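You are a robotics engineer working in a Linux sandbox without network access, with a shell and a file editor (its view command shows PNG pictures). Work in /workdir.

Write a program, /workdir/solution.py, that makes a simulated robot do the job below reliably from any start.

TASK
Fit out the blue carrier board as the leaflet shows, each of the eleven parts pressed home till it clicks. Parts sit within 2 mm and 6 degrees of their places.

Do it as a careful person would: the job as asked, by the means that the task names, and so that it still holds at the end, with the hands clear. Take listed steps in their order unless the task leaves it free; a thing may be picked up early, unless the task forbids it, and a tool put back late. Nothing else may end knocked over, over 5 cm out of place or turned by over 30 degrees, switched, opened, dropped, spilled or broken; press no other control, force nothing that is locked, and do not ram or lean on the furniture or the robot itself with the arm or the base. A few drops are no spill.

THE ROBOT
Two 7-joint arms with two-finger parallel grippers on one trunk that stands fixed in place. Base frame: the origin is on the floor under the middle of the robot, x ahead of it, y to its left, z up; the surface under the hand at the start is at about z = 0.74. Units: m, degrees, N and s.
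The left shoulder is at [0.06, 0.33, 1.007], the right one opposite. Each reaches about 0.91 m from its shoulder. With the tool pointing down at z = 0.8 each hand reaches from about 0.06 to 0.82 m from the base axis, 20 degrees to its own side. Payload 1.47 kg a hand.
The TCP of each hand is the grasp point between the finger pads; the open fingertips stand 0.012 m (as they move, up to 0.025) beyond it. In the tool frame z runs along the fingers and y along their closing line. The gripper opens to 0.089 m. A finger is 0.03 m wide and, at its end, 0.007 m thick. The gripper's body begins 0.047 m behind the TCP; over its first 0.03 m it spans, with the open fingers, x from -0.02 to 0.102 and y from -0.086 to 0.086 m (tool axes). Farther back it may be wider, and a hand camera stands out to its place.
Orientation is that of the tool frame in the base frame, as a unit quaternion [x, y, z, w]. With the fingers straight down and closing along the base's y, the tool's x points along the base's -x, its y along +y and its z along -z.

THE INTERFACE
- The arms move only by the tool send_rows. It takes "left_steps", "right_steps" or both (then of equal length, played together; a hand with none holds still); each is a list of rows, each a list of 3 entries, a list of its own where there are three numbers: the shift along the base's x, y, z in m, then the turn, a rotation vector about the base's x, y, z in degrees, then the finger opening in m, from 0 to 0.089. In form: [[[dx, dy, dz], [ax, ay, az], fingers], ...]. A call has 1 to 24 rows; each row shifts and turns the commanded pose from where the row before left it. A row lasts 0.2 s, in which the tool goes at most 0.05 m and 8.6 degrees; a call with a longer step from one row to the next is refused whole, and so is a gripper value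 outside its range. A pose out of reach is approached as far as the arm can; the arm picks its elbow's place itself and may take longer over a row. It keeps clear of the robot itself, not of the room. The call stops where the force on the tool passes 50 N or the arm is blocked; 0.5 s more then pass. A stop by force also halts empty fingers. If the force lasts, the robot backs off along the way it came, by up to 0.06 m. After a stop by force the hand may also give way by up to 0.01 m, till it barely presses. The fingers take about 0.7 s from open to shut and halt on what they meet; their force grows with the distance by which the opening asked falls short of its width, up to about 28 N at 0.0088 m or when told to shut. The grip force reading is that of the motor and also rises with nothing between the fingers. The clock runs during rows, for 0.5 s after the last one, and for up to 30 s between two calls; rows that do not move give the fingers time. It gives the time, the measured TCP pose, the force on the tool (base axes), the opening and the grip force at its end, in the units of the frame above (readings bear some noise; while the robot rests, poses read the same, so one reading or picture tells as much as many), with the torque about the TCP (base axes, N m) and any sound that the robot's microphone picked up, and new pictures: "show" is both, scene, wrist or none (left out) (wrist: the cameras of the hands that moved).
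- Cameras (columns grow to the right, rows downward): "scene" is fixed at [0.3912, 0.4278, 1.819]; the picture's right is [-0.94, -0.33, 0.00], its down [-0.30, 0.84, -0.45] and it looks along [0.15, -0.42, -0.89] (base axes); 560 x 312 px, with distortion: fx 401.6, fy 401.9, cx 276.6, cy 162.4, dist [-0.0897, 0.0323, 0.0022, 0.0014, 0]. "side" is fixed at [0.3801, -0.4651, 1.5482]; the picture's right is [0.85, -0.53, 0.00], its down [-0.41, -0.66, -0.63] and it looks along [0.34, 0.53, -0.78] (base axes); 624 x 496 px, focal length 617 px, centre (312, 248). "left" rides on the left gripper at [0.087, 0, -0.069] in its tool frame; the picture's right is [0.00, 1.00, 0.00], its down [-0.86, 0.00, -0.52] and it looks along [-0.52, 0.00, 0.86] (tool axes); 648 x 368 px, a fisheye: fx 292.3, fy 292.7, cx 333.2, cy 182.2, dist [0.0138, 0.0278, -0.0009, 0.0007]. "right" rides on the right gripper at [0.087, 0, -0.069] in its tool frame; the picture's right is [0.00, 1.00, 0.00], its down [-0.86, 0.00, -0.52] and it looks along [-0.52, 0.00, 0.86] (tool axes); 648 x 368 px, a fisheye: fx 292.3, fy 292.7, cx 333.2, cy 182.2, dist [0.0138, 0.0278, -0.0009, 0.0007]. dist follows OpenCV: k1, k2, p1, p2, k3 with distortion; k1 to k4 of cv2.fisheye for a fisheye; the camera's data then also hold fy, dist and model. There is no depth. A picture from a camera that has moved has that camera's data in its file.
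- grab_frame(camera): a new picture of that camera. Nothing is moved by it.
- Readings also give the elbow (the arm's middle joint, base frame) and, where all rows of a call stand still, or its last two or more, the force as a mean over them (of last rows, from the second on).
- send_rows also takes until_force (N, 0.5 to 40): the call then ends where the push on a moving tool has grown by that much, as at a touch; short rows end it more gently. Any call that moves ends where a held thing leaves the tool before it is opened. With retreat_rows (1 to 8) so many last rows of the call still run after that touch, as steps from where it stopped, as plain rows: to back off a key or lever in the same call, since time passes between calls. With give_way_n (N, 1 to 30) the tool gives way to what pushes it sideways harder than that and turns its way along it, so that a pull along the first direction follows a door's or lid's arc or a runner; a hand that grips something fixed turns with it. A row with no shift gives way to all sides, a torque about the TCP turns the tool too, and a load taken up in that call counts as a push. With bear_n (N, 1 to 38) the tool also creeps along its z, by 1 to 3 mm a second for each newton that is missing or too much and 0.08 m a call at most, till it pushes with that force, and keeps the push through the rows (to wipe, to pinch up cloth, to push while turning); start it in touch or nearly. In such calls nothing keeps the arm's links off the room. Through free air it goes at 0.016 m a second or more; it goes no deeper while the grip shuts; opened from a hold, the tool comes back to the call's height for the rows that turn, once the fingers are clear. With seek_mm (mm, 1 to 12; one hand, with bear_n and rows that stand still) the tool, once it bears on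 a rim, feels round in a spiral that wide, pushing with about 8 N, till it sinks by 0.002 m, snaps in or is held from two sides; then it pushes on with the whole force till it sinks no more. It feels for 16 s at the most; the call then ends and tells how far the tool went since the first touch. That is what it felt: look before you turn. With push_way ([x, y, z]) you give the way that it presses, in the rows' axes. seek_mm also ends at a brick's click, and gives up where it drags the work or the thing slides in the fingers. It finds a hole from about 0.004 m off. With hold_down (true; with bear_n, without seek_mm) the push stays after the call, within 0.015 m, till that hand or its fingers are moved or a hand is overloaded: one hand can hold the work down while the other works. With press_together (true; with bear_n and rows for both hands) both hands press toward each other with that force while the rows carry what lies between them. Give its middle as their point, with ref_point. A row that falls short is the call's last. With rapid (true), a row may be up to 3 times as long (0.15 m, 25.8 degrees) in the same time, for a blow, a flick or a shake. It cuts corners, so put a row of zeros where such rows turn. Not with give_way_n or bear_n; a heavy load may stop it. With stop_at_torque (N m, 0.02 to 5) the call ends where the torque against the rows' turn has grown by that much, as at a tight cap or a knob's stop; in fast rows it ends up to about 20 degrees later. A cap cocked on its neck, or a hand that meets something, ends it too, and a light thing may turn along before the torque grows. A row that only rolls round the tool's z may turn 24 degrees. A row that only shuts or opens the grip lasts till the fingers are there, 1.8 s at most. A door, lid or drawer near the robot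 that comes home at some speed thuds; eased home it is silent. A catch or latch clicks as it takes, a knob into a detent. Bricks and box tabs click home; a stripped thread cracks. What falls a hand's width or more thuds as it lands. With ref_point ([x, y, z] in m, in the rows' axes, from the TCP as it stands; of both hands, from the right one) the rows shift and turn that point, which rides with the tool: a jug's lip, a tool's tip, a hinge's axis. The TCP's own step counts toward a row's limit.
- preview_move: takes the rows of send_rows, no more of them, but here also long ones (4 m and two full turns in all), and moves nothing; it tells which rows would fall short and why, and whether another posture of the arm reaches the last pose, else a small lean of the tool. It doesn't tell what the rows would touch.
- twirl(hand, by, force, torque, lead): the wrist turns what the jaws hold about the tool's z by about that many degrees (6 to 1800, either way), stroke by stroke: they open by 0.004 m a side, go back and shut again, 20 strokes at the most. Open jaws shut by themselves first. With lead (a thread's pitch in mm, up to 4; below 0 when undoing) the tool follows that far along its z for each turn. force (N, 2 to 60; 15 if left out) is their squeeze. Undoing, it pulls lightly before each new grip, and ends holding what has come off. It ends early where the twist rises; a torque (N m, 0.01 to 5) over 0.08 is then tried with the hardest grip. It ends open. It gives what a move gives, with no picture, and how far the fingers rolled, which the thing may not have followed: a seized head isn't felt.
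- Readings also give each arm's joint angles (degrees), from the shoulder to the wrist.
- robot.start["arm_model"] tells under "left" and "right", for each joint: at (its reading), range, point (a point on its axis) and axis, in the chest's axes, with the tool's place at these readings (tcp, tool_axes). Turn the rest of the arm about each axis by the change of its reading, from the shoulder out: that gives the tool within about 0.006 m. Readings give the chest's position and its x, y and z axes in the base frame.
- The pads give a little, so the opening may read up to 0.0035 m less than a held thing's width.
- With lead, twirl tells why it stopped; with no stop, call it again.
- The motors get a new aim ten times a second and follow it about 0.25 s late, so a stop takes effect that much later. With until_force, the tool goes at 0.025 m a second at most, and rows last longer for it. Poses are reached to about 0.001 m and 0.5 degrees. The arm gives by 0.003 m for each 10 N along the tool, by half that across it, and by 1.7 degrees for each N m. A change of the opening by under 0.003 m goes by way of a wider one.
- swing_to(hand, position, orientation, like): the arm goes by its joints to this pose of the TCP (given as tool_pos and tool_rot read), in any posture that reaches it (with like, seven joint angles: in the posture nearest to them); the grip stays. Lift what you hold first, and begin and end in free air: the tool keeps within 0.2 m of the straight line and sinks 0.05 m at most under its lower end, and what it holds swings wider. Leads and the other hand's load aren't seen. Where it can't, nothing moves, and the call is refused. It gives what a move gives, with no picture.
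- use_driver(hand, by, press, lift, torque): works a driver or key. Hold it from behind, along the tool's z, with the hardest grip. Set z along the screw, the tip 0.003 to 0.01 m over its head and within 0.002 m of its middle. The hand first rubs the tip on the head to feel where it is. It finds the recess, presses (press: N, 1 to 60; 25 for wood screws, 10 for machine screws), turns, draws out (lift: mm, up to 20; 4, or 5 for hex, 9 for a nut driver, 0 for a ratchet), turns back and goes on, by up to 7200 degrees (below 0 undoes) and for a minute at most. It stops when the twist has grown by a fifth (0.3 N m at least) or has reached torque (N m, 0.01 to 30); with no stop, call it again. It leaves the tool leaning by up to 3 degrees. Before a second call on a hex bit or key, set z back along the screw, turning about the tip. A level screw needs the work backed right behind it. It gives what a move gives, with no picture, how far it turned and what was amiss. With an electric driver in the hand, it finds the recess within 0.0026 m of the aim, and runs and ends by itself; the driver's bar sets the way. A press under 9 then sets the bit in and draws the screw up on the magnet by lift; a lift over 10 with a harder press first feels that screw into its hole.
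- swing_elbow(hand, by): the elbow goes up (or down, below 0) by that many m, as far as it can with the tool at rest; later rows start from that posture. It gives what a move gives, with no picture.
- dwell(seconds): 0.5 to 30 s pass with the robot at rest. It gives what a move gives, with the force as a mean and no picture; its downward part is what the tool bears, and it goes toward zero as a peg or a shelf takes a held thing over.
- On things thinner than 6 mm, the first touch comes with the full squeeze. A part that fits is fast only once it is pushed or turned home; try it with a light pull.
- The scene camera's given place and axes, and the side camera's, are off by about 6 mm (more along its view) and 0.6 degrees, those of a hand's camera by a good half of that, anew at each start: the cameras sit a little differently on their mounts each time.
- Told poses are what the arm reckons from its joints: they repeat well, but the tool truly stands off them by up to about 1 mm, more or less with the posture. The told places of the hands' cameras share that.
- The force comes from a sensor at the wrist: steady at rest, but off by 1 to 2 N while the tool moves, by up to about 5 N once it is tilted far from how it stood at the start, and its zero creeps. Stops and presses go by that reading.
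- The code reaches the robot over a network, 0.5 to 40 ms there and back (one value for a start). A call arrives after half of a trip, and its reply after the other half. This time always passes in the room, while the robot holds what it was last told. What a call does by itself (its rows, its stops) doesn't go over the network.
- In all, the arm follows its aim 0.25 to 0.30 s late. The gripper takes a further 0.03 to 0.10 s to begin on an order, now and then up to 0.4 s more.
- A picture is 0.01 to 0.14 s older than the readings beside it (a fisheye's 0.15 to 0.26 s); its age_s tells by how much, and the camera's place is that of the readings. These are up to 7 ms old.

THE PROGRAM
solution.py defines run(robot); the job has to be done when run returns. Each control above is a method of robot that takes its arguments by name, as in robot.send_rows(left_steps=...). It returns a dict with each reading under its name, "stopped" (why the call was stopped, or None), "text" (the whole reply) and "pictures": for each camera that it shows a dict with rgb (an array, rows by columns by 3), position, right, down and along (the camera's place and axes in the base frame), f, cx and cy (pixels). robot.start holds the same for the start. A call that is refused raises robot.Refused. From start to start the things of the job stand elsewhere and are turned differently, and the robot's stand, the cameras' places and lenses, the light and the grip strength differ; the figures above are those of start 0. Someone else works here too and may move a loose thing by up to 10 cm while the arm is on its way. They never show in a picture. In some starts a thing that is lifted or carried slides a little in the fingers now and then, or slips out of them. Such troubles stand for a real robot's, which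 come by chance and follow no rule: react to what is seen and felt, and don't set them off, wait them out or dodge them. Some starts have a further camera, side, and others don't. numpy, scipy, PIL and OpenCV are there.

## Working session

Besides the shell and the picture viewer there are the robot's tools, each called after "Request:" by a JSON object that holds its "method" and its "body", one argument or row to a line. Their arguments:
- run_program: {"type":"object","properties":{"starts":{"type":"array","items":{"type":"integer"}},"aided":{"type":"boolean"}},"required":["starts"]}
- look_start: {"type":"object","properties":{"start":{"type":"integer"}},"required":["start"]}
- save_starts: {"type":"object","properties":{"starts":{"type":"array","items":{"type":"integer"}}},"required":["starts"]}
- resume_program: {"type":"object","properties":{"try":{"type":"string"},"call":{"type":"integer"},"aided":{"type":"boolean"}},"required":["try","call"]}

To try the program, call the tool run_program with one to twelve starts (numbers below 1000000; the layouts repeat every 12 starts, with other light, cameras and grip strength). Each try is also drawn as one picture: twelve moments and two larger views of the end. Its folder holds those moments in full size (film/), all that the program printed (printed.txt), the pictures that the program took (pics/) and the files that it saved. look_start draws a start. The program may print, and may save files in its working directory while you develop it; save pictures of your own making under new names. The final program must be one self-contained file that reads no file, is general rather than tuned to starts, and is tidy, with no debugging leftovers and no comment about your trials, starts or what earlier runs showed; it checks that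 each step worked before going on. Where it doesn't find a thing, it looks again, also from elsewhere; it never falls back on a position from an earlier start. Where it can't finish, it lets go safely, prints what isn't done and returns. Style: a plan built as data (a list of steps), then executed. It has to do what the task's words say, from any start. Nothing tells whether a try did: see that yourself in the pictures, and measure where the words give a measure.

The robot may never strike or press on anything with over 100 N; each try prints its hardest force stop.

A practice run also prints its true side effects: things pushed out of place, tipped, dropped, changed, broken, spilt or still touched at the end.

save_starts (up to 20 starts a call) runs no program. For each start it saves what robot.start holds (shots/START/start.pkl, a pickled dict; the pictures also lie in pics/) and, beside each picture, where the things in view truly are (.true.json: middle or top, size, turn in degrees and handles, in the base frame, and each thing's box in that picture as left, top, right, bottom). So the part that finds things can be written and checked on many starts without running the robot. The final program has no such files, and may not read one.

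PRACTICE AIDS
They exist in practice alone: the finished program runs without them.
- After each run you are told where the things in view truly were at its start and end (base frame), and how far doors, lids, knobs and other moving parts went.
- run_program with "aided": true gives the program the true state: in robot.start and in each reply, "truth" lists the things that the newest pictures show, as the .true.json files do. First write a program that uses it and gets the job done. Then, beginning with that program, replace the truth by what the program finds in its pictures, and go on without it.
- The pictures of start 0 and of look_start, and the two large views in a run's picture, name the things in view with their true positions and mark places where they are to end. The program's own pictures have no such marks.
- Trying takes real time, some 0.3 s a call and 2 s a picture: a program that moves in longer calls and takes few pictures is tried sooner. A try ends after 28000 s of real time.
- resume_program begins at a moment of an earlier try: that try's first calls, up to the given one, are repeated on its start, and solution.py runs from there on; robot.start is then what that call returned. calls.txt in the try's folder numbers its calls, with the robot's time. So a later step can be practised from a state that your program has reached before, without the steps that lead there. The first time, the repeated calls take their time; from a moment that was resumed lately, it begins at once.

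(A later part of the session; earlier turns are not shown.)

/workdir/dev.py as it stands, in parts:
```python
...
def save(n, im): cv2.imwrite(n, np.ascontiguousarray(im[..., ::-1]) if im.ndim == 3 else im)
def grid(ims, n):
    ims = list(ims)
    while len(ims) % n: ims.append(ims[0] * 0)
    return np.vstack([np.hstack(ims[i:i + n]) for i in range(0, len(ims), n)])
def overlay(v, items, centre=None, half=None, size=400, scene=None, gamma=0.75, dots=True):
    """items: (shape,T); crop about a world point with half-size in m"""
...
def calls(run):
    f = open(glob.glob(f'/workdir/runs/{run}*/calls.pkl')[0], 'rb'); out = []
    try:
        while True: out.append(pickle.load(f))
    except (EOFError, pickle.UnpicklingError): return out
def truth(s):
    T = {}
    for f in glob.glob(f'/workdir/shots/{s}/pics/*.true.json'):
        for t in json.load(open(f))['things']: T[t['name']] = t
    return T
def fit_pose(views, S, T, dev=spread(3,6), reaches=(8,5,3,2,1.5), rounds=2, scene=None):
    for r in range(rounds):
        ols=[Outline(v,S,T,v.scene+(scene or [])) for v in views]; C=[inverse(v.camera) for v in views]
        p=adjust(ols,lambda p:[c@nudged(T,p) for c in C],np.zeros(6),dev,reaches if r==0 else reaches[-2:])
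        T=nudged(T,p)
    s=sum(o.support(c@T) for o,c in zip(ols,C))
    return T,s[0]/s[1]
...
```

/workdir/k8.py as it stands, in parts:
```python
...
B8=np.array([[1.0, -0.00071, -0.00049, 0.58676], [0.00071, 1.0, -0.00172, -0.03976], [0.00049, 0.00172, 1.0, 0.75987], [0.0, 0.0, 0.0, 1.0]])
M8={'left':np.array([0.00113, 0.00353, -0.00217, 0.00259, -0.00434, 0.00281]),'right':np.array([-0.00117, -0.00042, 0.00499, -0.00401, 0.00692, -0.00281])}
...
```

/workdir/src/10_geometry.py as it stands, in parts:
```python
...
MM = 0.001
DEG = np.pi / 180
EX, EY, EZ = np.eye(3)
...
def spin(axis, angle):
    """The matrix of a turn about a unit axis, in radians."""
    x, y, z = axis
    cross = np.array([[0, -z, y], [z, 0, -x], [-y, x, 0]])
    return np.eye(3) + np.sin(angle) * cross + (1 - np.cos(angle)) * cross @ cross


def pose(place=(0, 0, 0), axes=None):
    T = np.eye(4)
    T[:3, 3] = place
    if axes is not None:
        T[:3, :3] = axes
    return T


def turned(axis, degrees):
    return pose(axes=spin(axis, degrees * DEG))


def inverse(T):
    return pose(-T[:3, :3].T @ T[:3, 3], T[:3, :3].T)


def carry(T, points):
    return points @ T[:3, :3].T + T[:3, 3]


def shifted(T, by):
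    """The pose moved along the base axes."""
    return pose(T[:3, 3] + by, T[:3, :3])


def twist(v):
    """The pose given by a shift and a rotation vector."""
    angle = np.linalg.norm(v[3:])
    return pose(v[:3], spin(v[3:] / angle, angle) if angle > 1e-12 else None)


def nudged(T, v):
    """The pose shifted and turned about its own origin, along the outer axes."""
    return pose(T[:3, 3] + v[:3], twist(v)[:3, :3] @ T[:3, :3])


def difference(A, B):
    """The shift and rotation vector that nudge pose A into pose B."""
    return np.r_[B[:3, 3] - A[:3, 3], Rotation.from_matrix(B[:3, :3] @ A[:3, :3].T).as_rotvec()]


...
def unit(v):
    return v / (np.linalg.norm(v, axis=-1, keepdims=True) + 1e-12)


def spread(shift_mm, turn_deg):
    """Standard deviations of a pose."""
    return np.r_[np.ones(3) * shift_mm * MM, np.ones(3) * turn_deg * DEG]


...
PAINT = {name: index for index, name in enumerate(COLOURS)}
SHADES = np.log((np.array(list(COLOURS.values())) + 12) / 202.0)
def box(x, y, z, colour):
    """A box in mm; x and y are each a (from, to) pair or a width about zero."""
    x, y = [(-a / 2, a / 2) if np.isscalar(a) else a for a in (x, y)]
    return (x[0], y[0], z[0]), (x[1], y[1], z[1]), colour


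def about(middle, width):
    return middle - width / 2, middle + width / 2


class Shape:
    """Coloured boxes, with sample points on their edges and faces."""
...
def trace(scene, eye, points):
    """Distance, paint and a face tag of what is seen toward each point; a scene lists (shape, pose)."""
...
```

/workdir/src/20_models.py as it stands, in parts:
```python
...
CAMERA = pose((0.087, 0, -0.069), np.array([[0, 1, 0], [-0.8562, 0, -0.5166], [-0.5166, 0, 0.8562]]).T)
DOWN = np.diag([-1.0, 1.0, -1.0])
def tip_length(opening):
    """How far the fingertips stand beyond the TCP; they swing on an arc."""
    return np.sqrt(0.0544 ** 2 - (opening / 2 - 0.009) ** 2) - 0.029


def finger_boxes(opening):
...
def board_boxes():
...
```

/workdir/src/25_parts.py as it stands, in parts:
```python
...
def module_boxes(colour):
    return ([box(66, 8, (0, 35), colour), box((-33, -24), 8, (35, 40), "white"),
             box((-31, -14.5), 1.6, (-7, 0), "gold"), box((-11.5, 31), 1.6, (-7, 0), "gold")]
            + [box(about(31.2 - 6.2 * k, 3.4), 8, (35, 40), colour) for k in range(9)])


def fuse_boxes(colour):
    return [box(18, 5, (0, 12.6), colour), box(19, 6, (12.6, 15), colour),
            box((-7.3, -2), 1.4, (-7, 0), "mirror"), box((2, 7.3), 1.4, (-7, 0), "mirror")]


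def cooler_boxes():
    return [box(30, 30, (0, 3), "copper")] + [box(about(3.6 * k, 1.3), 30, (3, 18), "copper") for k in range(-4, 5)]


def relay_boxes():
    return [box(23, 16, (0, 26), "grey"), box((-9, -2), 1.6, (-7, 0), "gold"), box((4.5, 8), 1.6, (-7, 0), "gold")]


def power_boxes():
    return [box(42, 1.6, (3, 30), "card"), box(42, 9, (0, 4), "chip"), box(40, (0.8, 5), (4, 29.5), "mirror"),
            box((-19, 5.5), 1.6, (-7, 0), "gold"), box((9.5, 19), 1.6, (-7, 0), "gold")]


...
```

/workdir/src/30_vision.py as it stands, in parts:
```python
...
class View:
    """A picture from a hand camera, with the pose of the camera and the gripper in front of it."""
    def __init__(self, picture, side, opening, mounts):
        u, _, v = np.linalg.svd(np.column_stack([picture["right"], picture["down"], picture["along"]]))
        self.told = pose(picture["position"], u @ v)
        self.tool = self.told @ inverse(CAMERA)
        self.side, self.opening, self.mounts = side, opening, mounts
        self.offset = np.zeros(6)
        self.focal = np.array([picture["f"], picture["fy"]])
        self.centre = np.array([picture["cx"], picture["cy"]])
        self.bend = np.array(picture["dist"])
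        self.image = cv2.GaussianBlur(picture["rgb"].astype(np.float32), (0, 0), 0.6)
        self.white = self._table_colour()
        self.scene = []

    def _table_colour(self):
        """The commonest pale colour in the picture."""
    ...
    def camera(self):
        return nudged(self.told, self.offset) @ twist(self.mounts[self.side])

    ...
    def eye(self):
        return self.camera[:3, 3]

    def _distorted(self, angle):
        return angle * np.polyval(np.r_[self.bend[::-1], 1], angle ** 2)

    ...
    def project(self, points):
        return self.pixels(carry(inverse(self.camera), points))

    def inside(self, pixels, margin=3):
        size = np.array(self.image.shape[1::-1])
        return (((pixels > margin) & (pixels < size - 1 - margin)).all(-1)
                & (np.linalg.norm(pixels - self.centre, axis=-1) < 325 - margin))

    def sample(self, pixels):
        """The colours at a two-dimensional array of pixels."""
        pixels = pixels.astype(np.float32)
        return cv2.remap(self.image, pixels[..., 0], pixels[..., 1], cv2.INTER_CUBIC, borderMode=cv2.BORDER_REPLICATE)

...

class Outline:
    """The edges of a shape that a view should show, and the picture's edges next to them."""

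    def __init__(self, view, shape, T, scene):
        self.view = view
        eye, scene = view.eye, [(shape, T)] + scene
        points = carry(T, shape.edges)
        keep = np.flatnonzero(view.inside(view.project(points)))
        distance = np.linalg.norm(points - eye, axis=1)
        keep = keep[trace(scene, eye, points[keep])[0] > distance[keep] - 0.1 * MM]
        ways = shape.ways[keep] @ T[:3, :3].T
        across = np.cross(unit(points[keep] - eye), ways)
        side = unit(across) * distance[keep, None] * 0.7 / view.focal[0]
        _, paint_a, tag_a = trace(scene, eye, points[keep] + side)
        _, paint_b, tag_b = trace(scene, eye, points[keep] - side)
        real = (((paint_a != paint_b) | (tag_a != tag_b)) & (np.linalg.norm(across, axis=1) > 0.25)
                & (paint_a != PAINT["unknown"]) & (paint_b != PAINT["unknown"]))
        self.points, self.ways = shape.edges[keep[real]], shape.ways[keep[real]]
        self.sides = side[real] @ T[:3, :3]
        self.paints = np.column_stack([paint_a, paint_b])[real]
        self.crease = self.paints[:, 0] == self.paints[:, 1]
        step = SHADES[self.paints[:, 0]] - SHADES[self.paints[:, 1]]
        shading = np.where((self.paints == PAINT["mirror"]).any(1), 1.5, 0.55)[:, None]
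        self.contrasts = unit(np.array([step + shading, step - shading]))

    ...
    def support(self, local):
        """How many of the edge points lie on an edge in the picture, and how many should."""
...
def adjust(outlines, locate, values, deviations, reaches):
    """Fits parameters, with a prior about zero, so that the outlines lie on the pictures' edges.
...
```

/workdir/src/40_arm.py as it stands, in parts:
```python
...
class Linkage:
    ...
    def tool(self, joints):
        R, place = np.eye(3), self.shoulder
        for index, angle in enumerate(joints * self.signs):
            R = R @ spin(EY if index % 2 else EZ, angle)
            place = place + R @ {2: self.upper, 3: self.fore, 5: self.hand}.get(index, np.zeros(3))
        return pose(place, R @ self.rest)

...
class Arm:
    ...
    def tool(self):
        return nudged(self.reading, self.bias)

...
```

Request:
{"method": "resume_program", "body": {
  "try": "009_start8",
  "call": 91
}}

```text
start 8: the program ran to its end; ended at 149 s after 56 calls; force stops 0; side effects: cb fuse0 is still touched; cb fuse0 does not stay where it was left; picture: runs/012_start8/film.png
truly, at the start (base frame, m): red node module middle [0.717, 0.103, 0.77], turned -90.0 degrees; yellow node module middle [0.622, 0.145, 0.77], turned -90.0 degrees; green node module middle [0.717, 0.145, 0.77], turned -90.0 degrees; orange node module middle [0.622, 0.103, 0.77], turned -90.0 degrees; clock card middle [0.637, -0.192, 0.765], turned -98.0 degrees; purple radio stick middle [0.631, -0.233, 0.767], turned -98.0 degrees; power module middle [0.416, 0.126, 0.746], turned -17.0 degrees; grey relay middle [0.437, 0.025, 0.748], turned 132.0 degrees; red fuse middle [0.411, -0.141, 0.743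], turned 59.0 degrees; blue fuse middle [0.387, -0.084, 0.743], turned -14.0 degrees; copper chip cooler middle [0.383, 0.049, 0.749], turned -21.0 degrees; yellow deck middle [0.527, -0.33, 0.757], turned -93.0 degrees; card holder middle [0.594, -0.207, 0.747], turned -98.0 degrees; yellow patch lead middle [0.53, 0.233, 0.743]; red patch lead middle [0.529, 0.317, 0.743]; yellow patch plug middle [0.621, 0.254, 0.746], turned -90.0 degrees
truly, at the end (base frame, m): red node module middle [0.717, 0.103, 0.77], turned -90.0 degrees; yellow node module middle [0.622, 0.145, 0.77], turned -90.0 degrees; green node module middle [0.717, 0.145, 0.77], turned -90.0 degrees; orange node module middle [0.682, -0.087, 0.773], turned -90.0 degrees; clock card middle [0.637, -0.192, 0.765], turned -98.0 degrees; purple radio stick middle [0.631, -0.233, 0.767], turned -98.0 degrees; power module middle [0.416, 0.126, 0.746], turned -17.0 degrees; grey relay middle [0.437, 0.025, 0.748], turned 132.0 degrees; red fuse middle [0.498, -0.059, 0.781], turned 90.0 degrees; blue fuse middle [0.387, -0.084, 0.743], turned -14.0 degrees; copper chip cooler middle [0.383, 0.049, 0.749], turned -21.0 degrees; card holder middle [0.594, -0.207, 0.747], turned -98.0 degrees; module holder middle [0.624, 0.124, 0.747], turned -90.0 degrees; yellow deck middle [0.527, -0.33, 0.757], turned -93.0 degrees; yellow patch lead middle [0.53, 0.233, 0.743]; yellow patch plug middle [0.621, 0.211, 0.746], turned -90.0 degrees
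(0, -2) [[0.3, -1.9, 8.7], [0.7, -1.9, 8.5]] [-1.1  1.6  4.7]
(0, -1.3) [[0.8, -0.9, 9.4], [1.0, -1.0, 8.3]] [-1.3  1.1  5.7]
(0, -0.6) [[0.4, -0.4, 9.3], [0.4, -0.3, 8.3]] [-0.3  1.7  4.6]
(0, 0) [[0.9, -0.0, 9.5], [1.1, -0.0, 8.2]] [-1.2 -0.4  5.6]
(0, 0.7) [[0.0, 0.1, 9.2], [0.4, 0.1, 8.0]] [-1.1  0.7  4.7]
(0, 1.4) [[0.3, 1.2, 9.2], [0.7, 1.3, 8.0]] [-0.8  0.8  4. ]
(0, 2.2) [[0.7, 1.9, 9.3], [1.4, 1.6, 7.9]] [-1.2  0.7  5.2]
(0, 3) [[0.7, 3.1, 8.8], [0.8, 3.0, 8.1]] [-0.2 -0.5  4.7]
 left [498.2 -61.8 812.2] [-0.9  0.3 16.8] [-0.08  0.06  0.01] 0.0059 27.7
```

```bash
cd /workdir && cat > /tmp/a.py <<'E'
exec(open('/workdir/dev.py').read()); exec(open('k8.py').read())
C = calls('012_start8'); ims=[]
B=Shape(board_boxes(),3); S=Shape(fuse_boxes('red'),0.7)
G=pose((0,0,0.011+tip_length(0.006)),spin(EZ,np.pi)@DOWN)
for i in [k for k,c in enumerate(C) if c[0]=='grab_frame']:
    c=C[i-1][2]; v=View(C[i][2]['pictures']['left'],'left',c['left_grip_width'],M8)
    F=Shape(finger_boxes(v.opening-0.002),0); T=v.tool@inverse(G)
    if v.opening>0.01: T=Tf
    v.scene=[(F,v.tool),(S,T)]
    Bf,s=fit_pose([v],B,B8,spread(2,0.5)); v.scene=[(F,v.tool),(B,Bf)]
    Tf,s2=fit_pose([v],S,T,spread(2,3)); P=inverse(Bf@pose((-0.092,-0.02,0.0102)))@Tf
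    print(round(s,2),round(s2,2),np.round(difference(B8,Bf)[:3]*1e3,1),'tip',np.round(carry(P,np.array([0,0,-0.007]))*1e3,1),np.round(difference(np.eye(4),P)[3:]/DEG,1),np.round((inverse(v.tool)@Tf)[:3,3]*1e3,1))
    ims.append(overlay(v,[],carry(B8,np.array([-0.085,-0.02,0.012])),0.012,260,[],0.45))
save('v/a.png',grid(ims,5))
E
python3 /tmp/a.py
```

```text
0.7 0.73 [-0.1  0.  -0. ] tip [ 0.5 -1.6 -1.3] [ 0.1 -0.7  3.1] [-0.1 -0.4 36.9]
0.69 0.81 [-0.  -0.1  0.2] tip [ 0.7  0.2 -1.5] [ 2.8 -0.7 -0.8] [-0.3 -1.1 37. ]
0.7 0.8 [-0.   0.1  0.2] tip [ 0.7  0.4 -1.2] [ 3.8 -1.8 -0.9] [ 0.  -0.6 36.7]
0.7 0.89 [-0.2  0.1  0.1] tip [ 1.6  0.3 -1.1] [ 2.  -1.6 -0.6] [ 0.2 -0.3 36.5]
0.7 0.82 [-0.1  0.1  0.3] tip [ 0.8  0.3 -1. ] [ 1.4 -2.  -0.4] [ 0.4 -0.3 36.4]
0.68 0.83 [-0.3  0.  -0. ] tip [ 0.1 -0.2 -1.8] [-4.2 -0.9  0.4] [-0.4  0.6 37. ]
0.68 0.88 [-0.2 -0.  -0.1] tip [ 0.5  0.1 -2. ] [-4.3 -0.8 -0.4] [-0.7  0.9 37.1]
0.69 0.85 [-0.3  0.1  0.1] tip [ 0.3  0.1 -1.6] [-7.4 -0.5  0.1] [-0.6  1.8 37.1]
0.68 0.85 [0.  0.1 0.1] tip [ 2.2 -2.8 -1.2] [-0.5  0.5 -0.1] [-0.9 -0.  36.7]
0.68 0.33 [-0.2  0.  -0. ] tip [ 2.  -0.2 -2.8] [ 2.2 -0.9  1.7] [-1.6 -2.1 38.8]
```

View /workdir/v/a.png

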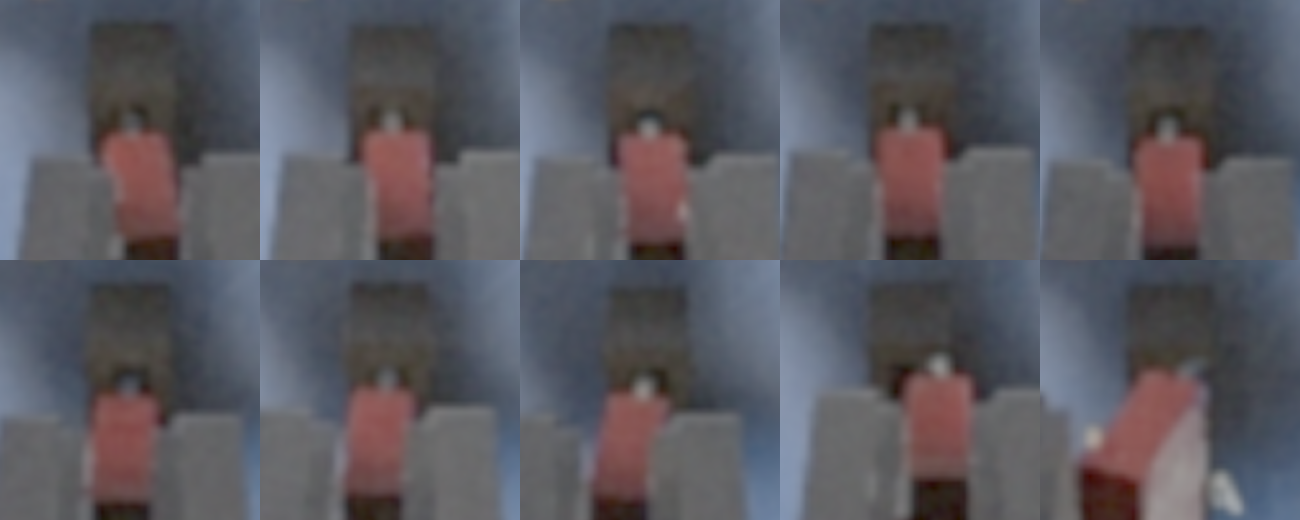

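```bash
cd /workdir
cat > /tmp/a.py <<'E'
exec(open('/workdir/dev.py').read())
ims=[]
for run,s in (('006_start1',1),('006_start2',2),('007_start5',5),('007_start11',11)):
    C=calls(run); t=truth(s); p=np.array(t['power module']['centre']); print(s,t['power module'],t.get('carrier board leaflet'))
    M={'left':np.zeros(6),'right':np.zeros(6)}
    vs=[View(c[2]['pictures'][c[1]['camera']],c[1]['camera'],0.0888,M) for c in C if c[0]=='grab_frame']
    vs=sorted([v for v in vs if v.inside(v.project(p),20) and not np.isfinite(trace([(Shape(finger_boxes(0.0888),0),v.tool)],v.eye,p[None])[0][0])],key=lambda v:np.linalg.norm(v.eye-p))
    ims+=[overlay(v,[],p,0.034,300) for v in vs[:4]]
save('v/a.png',grid(ims,4))
for s in range(12): print(s,[(k[:7],t['centre'],t['yaw']) for k,t in truth(s).items() if 'leaflet' in k or 'holder' in k])
E
python3 /tmp/a.py; ls runs/002_start0 runs/002_start0/pics | head -40
```

```text
1 {'name': 'power module', 'centre': [0.498, -0.09, 0.746], 'size': [0.012, 0.042, 0.037], 'yaw': 5.0, 'tilt': 90, 'foot_top_z': [0.74, 0.752], 'box': [-19, 146, -15, 155]} None
2 {'name': 'power module', 'centre': [0.435, 0.096, 0.746], 'size': [0.012, 0.042, 0.037], 'yaw': 41.0, 'tilt': 90, 'foot_top_z': [0.74, 0.752], 'box': [195, 75, 239, 121]} None
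5 {'name': 'power module', 'centre': [0.585, 0.022, 0.752], 'size': [0.012, 0.042, 0.037], 'yaw': -90.0, 'tilt': 62, 'foot_top_z': [0.738, 0.766], 'box': [271, 194, 292, 220]} None
11 {'name': 'power module', 'centre': [0.666, 0.195, 0.75], 'size': [0.012, 0.042, 0.037], 'yaw': -75.0, 'tilt': 68, 'foot_top_z': [0.737, 0.762], 'box': [261, 215, 291, 242]} None
0 [('card ho', [0.676, -0.159, 0.747], -93.0)]
1 []
2 [('card ho', [0.613, -0.153, 0.747], -92.0)]
3 []
4 [('card ho', [0.639, -0.103, 0.747], -86.0)]
5 [('card ho', [0.63, -0.256, 0.747], -87.0), ('module ', [0.624, 0.074, 0.747], -90.0)]
6 [('card ho', [0.686, -0.199, 0.747], -81.0)]
7 [('card ho', [0.586, -0.163, 0.747], -91.0)]
8 [('card ho', [0.594, -0.207, 0.747], -98.0)]
9 [('module ', [0.61, 0.123, 0.747], -89.0), ('card ho', [0.607, -0.209, 0.747], -92.0)]
10 [('card ho', [0.629, -0.202, 0.747], -85.0), ('module ', [0.617, 0.117, 0.747], -91.0)]
11 []
runs/002_start0:
calls.txt
film
film.png
log.pkl
pics
printed.txt
solution.py

runs/002_start0/pics:
000_left.json
000_left.png
000_right.json
000_right.png
000_scene.json
000_scene.png
000_side.json
000_side.png
002_right.json
002_right.png
004_right.json
004_right.png
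007_right.json
007_right.png
009_right.json
009_right.png
011_right.json
011_right.png
013_right.json
013_right.png
015_right.json
015_right.png
018_right.json
018_right.png
```

View /workdir/v/a.png

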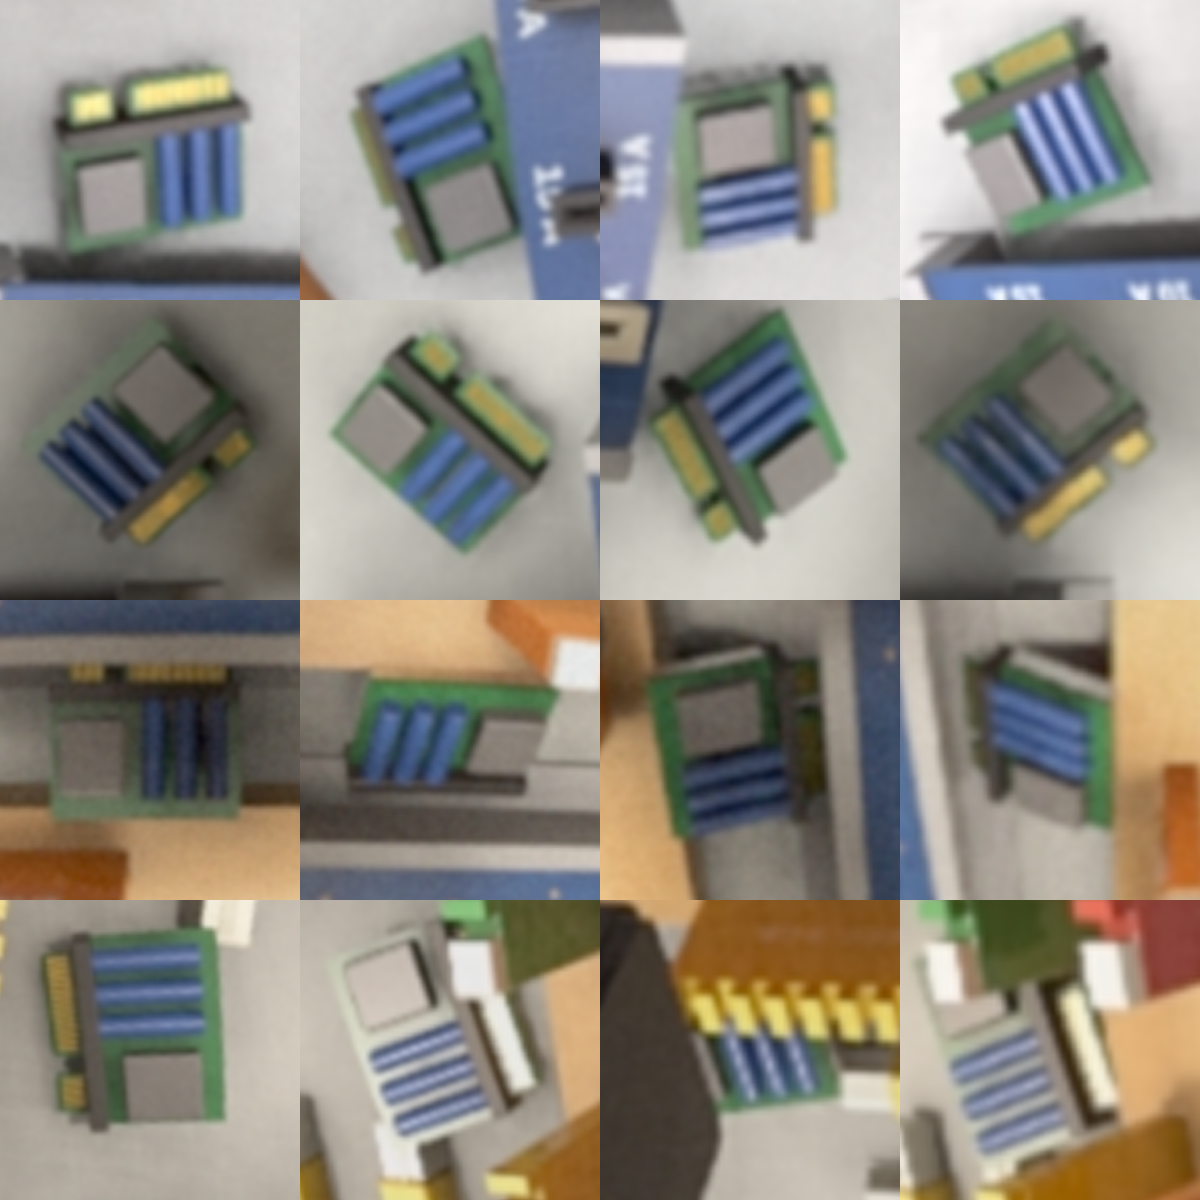

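```bash
cd /workdir && python3 - <<'E'
import re
s=open('src/30_vision.py').read()
s=s.replace('''        self.white = self._table_colour()
        self.scene = []
''','''        self.white = self._table_colour()
        self.scene = []
''')
s=s.replace('''    def inside(self, pixels''','''    def rays(self, pixels):
        flat = (pixels - self.centre) / self.focal
        radius, angles = np.linalg.norm(flat, axis=-1, keepdims=True), np.linspace(0, 1.5, 300)
        angle = np.interp(radius, self._distorted(angles), angles)
        return np.concatenate([unit(flat) * np.sin(angle), np.cos(angle)], -1) @ self.camera[:3, :3].T

    def free_range(self, scene):
        """How far each pixel sees before it meets something of the scene; zero where it sees nothing."""
        rows, columns = self.image.shape[:2]
        pixels = np.dstack(np.meshgrid(np.arange(1.5, columns, 4), np.arange(1.5, rows, 4)))
        depth = trace(scene, self.eye, self.eye + self.rays(pixels).reshape(-1, 3))[0].reshape(pixels.shape[:2])
        depth = (depth.clip(0, 9) * self.inside(pixels, 2)).astype(np.float32)
        return cv2.resize(cv2.erode(depth, np.ones((3, 3))), (columns, rows), interpolation=cv2.INTER_NEAREST)

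    def inside(self, pixels''')
old=s[s.index("        eye, scene = view.eye, [(shape, T)] + scene\n"):s.index("        self.crease =")]
s=s.replace(old,'''        in_picture = view.inside(view.project(carry(T, shape.edges)))
        keep, self.sides, self.paints = visible_edges(shape, T, view.eye, scene, np.flatnonzero(in_picture))
        self.points, self.ways = shape.edges[keep], shape.ways[keep]
''')
s=s.replace('''class Outline:
''','''def visible_edges(shape, T, eye, scene, keep):
    """Which of these edge points show from the eye, with a step across each and the paints on its two sides."""
    scene, points = [(shape, T)] + scene, carry(T, shape.edges)
    distance = np.linalg.norm(points - eye, axis=1)
    keep = keep[trace(scene, eye, points[keep])[0] > distance[keep] - 0.1 * MM]
    across = np.cross(unit(points[keep] - eye), shape.ways[keep] @ T[:3, :3].T)
    side = unit(across) * distance[keep, None] * 0.0024
    _, paint_a, tag_a = trace(scene, eye, points[keep] + side)
    _, paint_b, tag_b = trace(scene, eye, points[keep] - side)
    real = (((paint_a != paint_b) | (tag_a != tag_b)) & (np.linalg.norm(across, axis=1) > 0.25)
            & (paint_a != PAINT["unknown"]) & (paint_b != PAINT["unknown"]))
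    return keep[real], side[real] @ T[:3, :3], np.column_stack([paint_a, paint_b])[real]


def visible_faces(shape, T, eye, scene):
    """The points on the shape's faces that show from the eye, and their paints."""
    points = carry(T, shape.faces)
    depth, paint, _ = trace([(shape, T)] + scene, eye, points)
    seen = np.abs(depth - np.linalg.norm(points - eye, axis=1)) < 0.1 * MM
    return points[seen], paint[seen]


def likeness(shades, paint):
    """How well colours agree with a paint, from 0 to 1, whatever the light on it."""
    def tint(c):
        return c - c.mean(-1, keepdims=True)

    seen, own = tint(shades), tint(SHADES[paint])
    strength = ((seen * own).sum(-1) / ((own * own).sum(-1) + 1e-6)).clip(0.45, 1.4)[..., None]
    tolerance = 0.16 + 0.2 * np.linalg.norm(own * strength, axis=-1)
    too_light = (shades.mean(-1) - SHADES[paint].mean(-1) - 0.7).clip(0)
    return np.exp(-((seen - own * strength) ** 2).sum(-1) / tolerance ** 2 - (too_light / 0.4) ** 2)


class Outline:
''')
s+='''def fit(views, shape, T, scene, deviations, reaches=(5, 3, 2, 1.5)):
    """The pose near T at which a shape agrees best with the views, and how well it agrees there."""
    cameras, values = [inverse(view.camera) for view in views], np.zeros(6)
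    for stage in (reaches[:-1], reaches[-2:]):
        outlines = [Outline(view, shape, nudged(T, values), view.scene + scene) for view in views]
        values = adjust(outlines, lambda v: [camera @ nudged(T, v) for camera in cameras], values, deviations, stage)
    T = nudged(T, values)
    found, due = sum(outline.support(camera @ T) for outline, camera in zip(outlines, cameras))
    tints = []
    for view in views:
        points, paint = visible_faces(shape, T, view.eye, view.scene + scene)
        pixels = view.project(points)
        seen = view.inside(pixels)
        if seen.any():
            tints += list(likeness(view.shades(view.sample(pixels[None, seen])[0]), paint[seen]))
    return Match(T, found / (due + 8), sum(tints) / (len(tints) + 1))


@dataclass
class Match:
    pose: np.ndarray
    edges: float
    colour: float

    @property
    def merit(self):
        return self.edges * self.colour


'''
open('src/30_vision.py','w').write(s)
s=open('src/25_parts.py').read()
s=s.replace('''box(42, 9, (0, 4), "chip"), box(40, (0.8, 5), (4, 29.5), "mirror"),
            box((-19, 5.5), 1.6, (-7, 0), "gold"), box((9.5, 19), 1.6, (-7, 0), "gold")]''','''box(42, 9, (0, 4), "chip"), box(40, (0.8, 5), (4, 29.5), "mirror"),
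            box((-17.5, 5.5), 1.6, (-7, 0), "gold"), box((9.5, 17.5), 1.6, (-7, 0), "gold"),
            box((3.5, 18.5), (-6.5, -0.8), (9, 25), "grey")] + [box(about(x, 4.2), (-5, -0.8), (4, 26), "fins") for x in (-17, -10, -3)]''')
s=s.replace("box(18, 5, (0, 12.6), colour), box(19, 6, (12.6, 15), colour)","box(18.3, 5, (0, 12.5), colour), box(19.2, 6, (12.5, 15), colour)").replace("(-7.3, -2), 1.4, (-7, 0)","(-7.4, -1.9), 1.4, (-6.7, 0)").replace("(2, 7.3), 1.4, (-7, 0)","(1.9, 7.4), 1.4, (-6.7, 0)")
s=s.replace("box((-9, -2), 1.6","box((-8.2, -1.8), 1.6").replace("box((4.5, 8), 1.6","box((4.4, 8.1), 1.6").replace("about(3.6 * k, 1.3), 30","about(3.57 * k, 1.4), 30")
s=s.replace("box(66, 8, (0, 35), colour), box((-33, -24), 8, (35, 40)","box(66, 8.2, (0, 35.3), colour), box((-32.3, -23.8), 8.2, (35.3, 40)").replace("about(31.2 - 6.2 * k, 3.4), 8, (35, 40)","about(31.25 - 6.23 * k, 3.3), 8.2, (35.3, 40)")
open('src/25_parts.py','w').write(s)
E
cat > src/35_search.py <<'E'
# ---------------------------------------------------------------- searching

class Chart:
    """Several views laid onto level planes: where they agree on edges and colours at each height."""

    def __init__(self, views, scene, centre, half, cell):
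        self.cell, self.low = cell, np.asarray(centre[:2]) - half
        self.size = np.ceil(2 * np.asarray(half) * np.ones(2) / cell / 8).astype(int) * 8
        self.sources = [(view, view.shades(view.image).astype(np.float32), view.free_range(view.scene + scene))
                        for view in views]
        self.maps = {}

    def _lay(self, layer):
        rows, columns = self.size
        x, y = np.meshgrid(*(a + (np.arange(n // 8 + 2) * 8 - 4.5) * self.cell for a, n in zip(self.low, self.size)),
                           indexing="ij")
        points = np.dstack([x, y, np.full_like(x, layer * 2 * self.cell)])
        total, weights = np.zeros((rows, columns, 5), np.float32), np.full((rows, columns, 1), 2, np.float32)
        for view, shades, free in self.sources:
            distance = np.linalg.norm(points - view.eye, axis=2)
            worth = ((view.eye[2] - points[..., 2]) / distance) ** 3 / distance ** 2
            u, v, distance, worth = (cv2.resize(a.astype(np.float32), None, fx=8, fy=8)[8:-8, 8:-8]
                                     for a in (*view.project(points).transpose(2, 0, 1), distance, worth))
            worth = (worth * (cv2.remap(free, u, v, cv2.INTER_NEAREST) > distance - 0.008))[..., None]
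            laid = cv2.GaussianBlur(cv2.remap(shades, u, v, cv2.INTER_LINEAR, borderMode=cv2.BORDER_REPLICATE), (0, 0), 0.7)
            dx, dy = (cv2.Sobel(laid, -1, *order, scale=0.125) for order in ((0, 1), (1, 0)))
            xx, xy, yy = (cv2.transform(a * b, np.ones((1, 3)) / 3) for a, b in ((dx, dx), (dx, dy), (dy, dy)))
            energy = xx + yy + 0.04 ** 2
            total += cv2.merge([laid, (xx - yy) / energy, 2 * xy / energy]) * worth
            weights += worth
        total /= weights
        self.maps[layer, "shades"] = total[..., :3].astype(np.float16)
        for way in range(8):
            edge = total[..., 3] * np.cos(way * np.pi / 4) + total[..., 4] * np.sin(way * np.pi / 4)
            self.maps[layer, way] = (edge * 60).astype(np.int8)

    def map(self, layer, channel):
        """Channels below 8 are edges by their direction; the others are paints."""
        if (layer, 0) not in self.maps:
            self._lay(layer)
        if (layer, channel) not in self.maps:
            shades = self.maps[layer, "shades"].astype(np.float32)
            self.maps[layer, channel] = (likeness(shades, channel - 8) * 40).astype(np.int8)
        return self.maps[layer, channel]

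    @staticmethod
    def _pattern(shape, T):
        """What marks a shape from above: points on its edges with their directions, and points of its paints."""
        eye = carry(T, shape.middle) + [0.001, 0.002, 0.4]
        flat = np.flatnonzero(np.abs(shape.ways @ T[2, :3]) < 0.75)
        keep, _, paints = visible_edges(shape, T, eye, [], flat)
        if (paints[:, 0] != paints[:, 1]).any():
            keep = keep[(paints[:, 0] != paints[:, 1]) | (np.arange(len(keep)) % 3 == 0)]
        ways = shape.ways[keep] @ T[:3, :3].T
        faces, paint = visible_faces(shape, T, eye, [])
        a, b = (np.random.default_rng(0).permutation(len(v)) for v in (keep, faces))
        a, b = np.resize(a, 70), np.resize(b, 35)
        return np.r_[carry(T, shape.edges[keep[a]]), faces[b]], np.arctan2(ways[a, 0], -ways[a, 1]), paint[b]

    def search(self, shape, stances, yaws, centre=None, half=0.0, count=6):
        """The likeliest poses of a shape; each stance is tried at every yaw and at every place (near the centre)."""
        rim = int(np.linalg.norm(shape.bounds[1] - shape.middle) / self.cell) + 2
        first, last = np.array([rim, rim]), self.size - rim
        if centre is not None:
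            first = np.maximum(first, (centre[:2] - half - self.low) / self.cell).astype(int)
            last = np.minimum(last, (centre[:2] + half - self.low) / self.cell).astype(int)
        if (last <= first).any():
            return []
        found = []
        for stance in stances:
            stance = shifted(stance, -carry(stance, shape.middle) * [1, 1, 0])
            points, normals, paints = self._pattern(shape, stance)
            layers = np.rint(points[:, 2] / (2 * self.cell)).astype(int).tolist()
            best, which = np.zeros(last - first, np.int16), np.zeros(last - first, np.int16)
            for yaw in yaws:
                cells = np.rint(carry(turned(EZ, yaw), points)[:, :2] / self.cell).astype(int)
                channels = np.r_[np.rint((normals + yaw * DEG) / (np.pi / 8)).astype(int) % 8, paints + 8].tolist()
                score = np.zeros_like(best)
                for layer, channel, (a, b), (c, d) in zip(layers, channels, (first + cells).tolist(), (last + cells).tolist()):
                    score += self.map(layer, channel)[a:c, b:d]
                which[score > best] = yaw
                np.maximum(best, score, out=best)
            peaks = np.argwhere(best == cv2.dilate(best, np.ones((5, 5))))
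            for i, j in peaks[np.argsort(-best[tuple(peaks.T)])[:count]]:
                place = np.r_[self.low + (first + (i, j)) * self.cell, 0]
                found.append((best[i, j], shifted(turned(EZ, which[i, j]) @ stance, place)))
        found.sort(key=lambda entry: -entry[0])
        self.scores = [int(s) for s, _ in found[:count]]
        return [T for _, T in found[:count]]


E
cat > src/50_bench.py <<'E'
# ---------------------------------------------------------------- what is known of the bench

TABLE_GUESS = 0.74
BOARD_HEIGHT = 0.02
BOARD = Shape(board_boxes(), 3)


def calibrate(views, board, mount):
    """Fits one camera's mount, and the board as that arm sees it, to the edges of the board and the fingers."""
    fingers = Shape(finger_boxes(views[0].opening), 2)
    deviations = np.r_[spread(3.5, 0.5), spread((8, 8, 3), (0.15, 0.15, 3)), np.tile(spread(0.2, 0.06), len(views))]
    values = np.zeros(len(deviations))

    def locate(v):
        on_board = [inverse(nudged(view.told, v[12 + 6 * k:18 + 6 * k]) @ twist(v[:6])) @ nudged(board, v[6:12])
                    for k, view in enumerate(views)]
        return on_board + [inverse(CAMERA @ twist(v[:6]))] * len(views)

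    for reaches in ((12, 8, 6), (5, 3, 2), (2, 1.5)):
        outlines = [Outline(view, BOARD, nudged(board, values[6:12]), view.scene) for view in views]
        outlines += [Outline(view, fingers, view.tool, []) for view in views]
        values = adjust(outlines, locate, values, deviations, reaches)
        mount[:] = values[:6]
    for view, offset in zip(views, values[12:].reshape(-1, 6)):
        view.offset = offset
    found, due = sum(outline.support(local) for outline, local in zip(outlines[:len(views)], locate(values)))
    return nudged(board, values[6:12]), found / due


E
cat > /tmp/a.py <<'E'
exec(open('/workdir/dev.py').read())
out={}
for s in range(12):
    C=calls(f'00[67]_start{s}/'.rstrip('/')) if s!=1 else calls('006_start1')
    M={'left':np.zeros(6),'right':np.zeros(6)}
    vs=[]
    for i,c in enumerate(C):
        if c[0]=='grab_frame':
            side=c[1]['camera']; r=C[i-1][2]; v=View(c[2]['pictures'][side],side,r[side+'_grip_width'],M); v.scene=[(Shape(finger_boxes(v.opening),0),v.tool)]
            v.reading=pose(r[side+'_tool_pos'],Rotation.from_quat(r[side+'_tool_rot']).as_matrix()); vs.append(v)
    t=time.time()
    ch=Chart(vs[:1],[],(0.6,0),0.38,3*MM); H=ch.search(BOARD,[pose((0,0,0.76))],range(0,360,4),count=3)
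    t1=time.time(); Bs={}
    for side in M:
        Bs[side],q=calibrate([v for v in vs if v.side==side],H[0],M[side])
        print(s,side[0],ch.scores,np.round(H[0][:2,3],3),np.round(Bs[side][:3,3]*1e3,1),np.round(difference(np.eye(4),Bs[side])[3:]/DEG,2),np.round(M[side][:3]*1e3,1),np.round(M[side][3:]/DEG,2),round(q,2),round(t1-t,1),round(time.time()-t1,1))
    out[s]=(M,Bs,[v.offset for v in vs])
pickle.dump(out,open('cal_all.pkl','wb'))
E
sed -i "s#glob.glob(f'/workdir/runs/{run}\*/calls.pkl')\[0\]#(glob.glob(f'/workdir/runs/{run}/calls.pkl') or glob.glob(f'/workdir/runs/{run}*/calls.pkl'))[0]#" dev.py; python3 /tmp/a.py
```

```text
0 l [1965, 1702, 1604] [0.634 0.013] [636.7  10.1 759.2] [-0.12  0.01  0.03] [-1.3  1.  -2.4] [-0.06  0.06  0.16] 0.62 0.2 1.5
0 r [1965, 1702, 1604] [0.634 0.013] [637.8  11.3 759.9] [0.21 0.05 0.05] [ 0.6 -3.7  2.4] [-0.33  0.41 -0.1 ] 0.62 0.2 2.9
1 l [1757, 1573, 1498] [ 0.631 -0.041] [637.8 -39.7 759.1] [-0.14  0.01  0.14] [2.  3.6 2.4] [-0.21  0.01  0.03] 0.6 0.2 0.9
1 r [1757, 1573, 1498] [ 0.631 -0.041] [635.7 -40.  759.8] [0.15 0.04 0.13] [ 0.1 -2.7  1.7] [ 0.09 -0.04 -0.36] 0.58 0.2 1.9
2 l [2301, 1917, 1887] [0.58  0.007] [587.    9.5 759.5] [-0.09 -0.03  0.01] [-0.7 -0.4  2.8] [-0.55  0.4   0.15] 0.61 0.2 1.3
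2 r [2301, 1917, 1887] [0.58  0.007] [586.6  11.2 759.3] [0.14 0.05 0.14] [ 2.4 -3.8  0.9] [-0.26 -0.21  0.11] 0.6 0.2 2.7
3 l [2276, 1839, 1810] [0.595 0.01 ] [587.6  11.1 758.9] [-0.06 -0.02  0.01] [-0.3 -2.5 -5.4] [ 0.69  0.01 -0.17] 0.63 0.2 1.4
3 r [2276, 1839, 1810] [0.595 0.01 ] [586.9   9.  759.7] [0.16 0.02 0.05] [-1.1  0.9  4.3] [-0.37 -0.05 -0.12] 0.61 0.2 2.4
4 l [2549, 1894, 1841] [0.586 0.064] [586.1  60.  759. ] [-0.1   0.01 -0.17] [-2.1 -1.   3.4] [-0.12 -0.16  0.03] 0.62 0.2 1.4
4 r [2549, 1894, 1841] [0.586 0.064] [588.3  59.1 759.7] [0.19 0.05 0.05] [-1.  -1.8 -1.2] [-0.04  0.   -0.15] 0.61 0.2 2.7
5 l [1736, 1591, 1543] [ 0.58  -0.092] [586.9 -90.  758.9] [-0.03  0.04 -0.03] [0.3 1.1 3.8] [-0.14  0.25 -0.15] 0.6 0.2 1.3
5 r [1736, 1591, 1543] [ 0.58  -0.092] [586.6 -89.  759.4] [0.21 0.1  0.03] [1.7 3.5 1.4] [0.17 0.05 0.13] 0.59 0.2 2.6
6 l [2238, 1767, 1638] [ 0.592 -0.038] [587.8 -39.7 759.5] [-0.12 -0.05 -0.01] [-2.8 -3.1 -0.4] [ 0.17 -0.08 -0.18] 0.65 0.2 1.4
6 r [2238, 1767, 1638] [ 0.592 -0.038] [586.5 -40.9 759.1] [0.13 0.02 0.14] [-0.4 -1.4 -5.9] [ 0.25 -0.12 -0.05] 0.55 0.2 2.9
7 l [2287, 1863, 1810] [0.58 0.01] [586.3  10.3 759.2] [-0.09  0.04 -0.03] [-1.9 -3.2 -5.9] [-0.32  0.43 -0.03] 0.61 0.2 1.6
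7 r [2287, 1863, 1810] [0.58 0.01] [587.8  10.1 759.3] [0.2  0.11 0.14] [-1.  -2.4 -1.9] [-0.38  0.31 -0.31] 0.57 0.2 3.2
8 l [2105, 2098, 1790] [ 0.586 -0.038] [586.9 -39.8 759. ] [-0.07 -0.    0.08] [ 1.1  3.4 -1.7] [ 0.18 -0.22  0.14] 0.62 0.2 1.5
8 r [2105, 2098, 1790] [ 0.586 -0.038] [587.4 -38.  759.8] [0.24 0.03 0.17] [-1.2  0.2  4.5] [-0.17  0.46 -0.25] 0.61 0.2 3.1
9 l [2050, 1673, 1662] [ 0.592 -0.044] [587.4 -39.4 759.1] [-0.02 -0.01 -0.06] [-0.5 -2.2  3. ] [0.14 0.53 0.16] 0.62 0.2 1.6
9 r [2050, 1673, 1662] [ 0.592 -0.044] [586.8 -40.4 759.6] [0.27 0.04 0.04] [ 2.6  1.9 -2.9] [ 0.01  0.19 -0.12] 0.6 0.2 3.2
10 l [2169, 1835, 1702] [ 0.586 -0.038] [587.2 -40.6 761.1] [-0.35 -0.    0.23] [ 1.  -3.6  5.5] [-0.98 -0.68 -0.39] 0.44 0.2 1.5
10 r [2169, 1835, 1702] [ 0.586 -0.038] [586.3 -40.9 759.4] [0.17 0.03 0.19] [ 1.4 -1.2  4.3] [-0.02  0.37 -0.19] 0.57 0.2 2.9
11 l [2178, 1646, 1636] [ 0.583 -0.044] [588.  -39.5 758. ] [ 0.05 -0.12  0.3 ] [0.9 2.4 2.5] [-0.14  0.56 -0.18] 0.61 0.2 1.4
11 r [2178, 1646, 1636] [ 0.583 -0.044] [587.2 -38.  759.2] [0.23 0.02 0.08] [0.9 1.6 5.8] [-0.07  0.19 -0.06] 0.62 0.2 2.8
```

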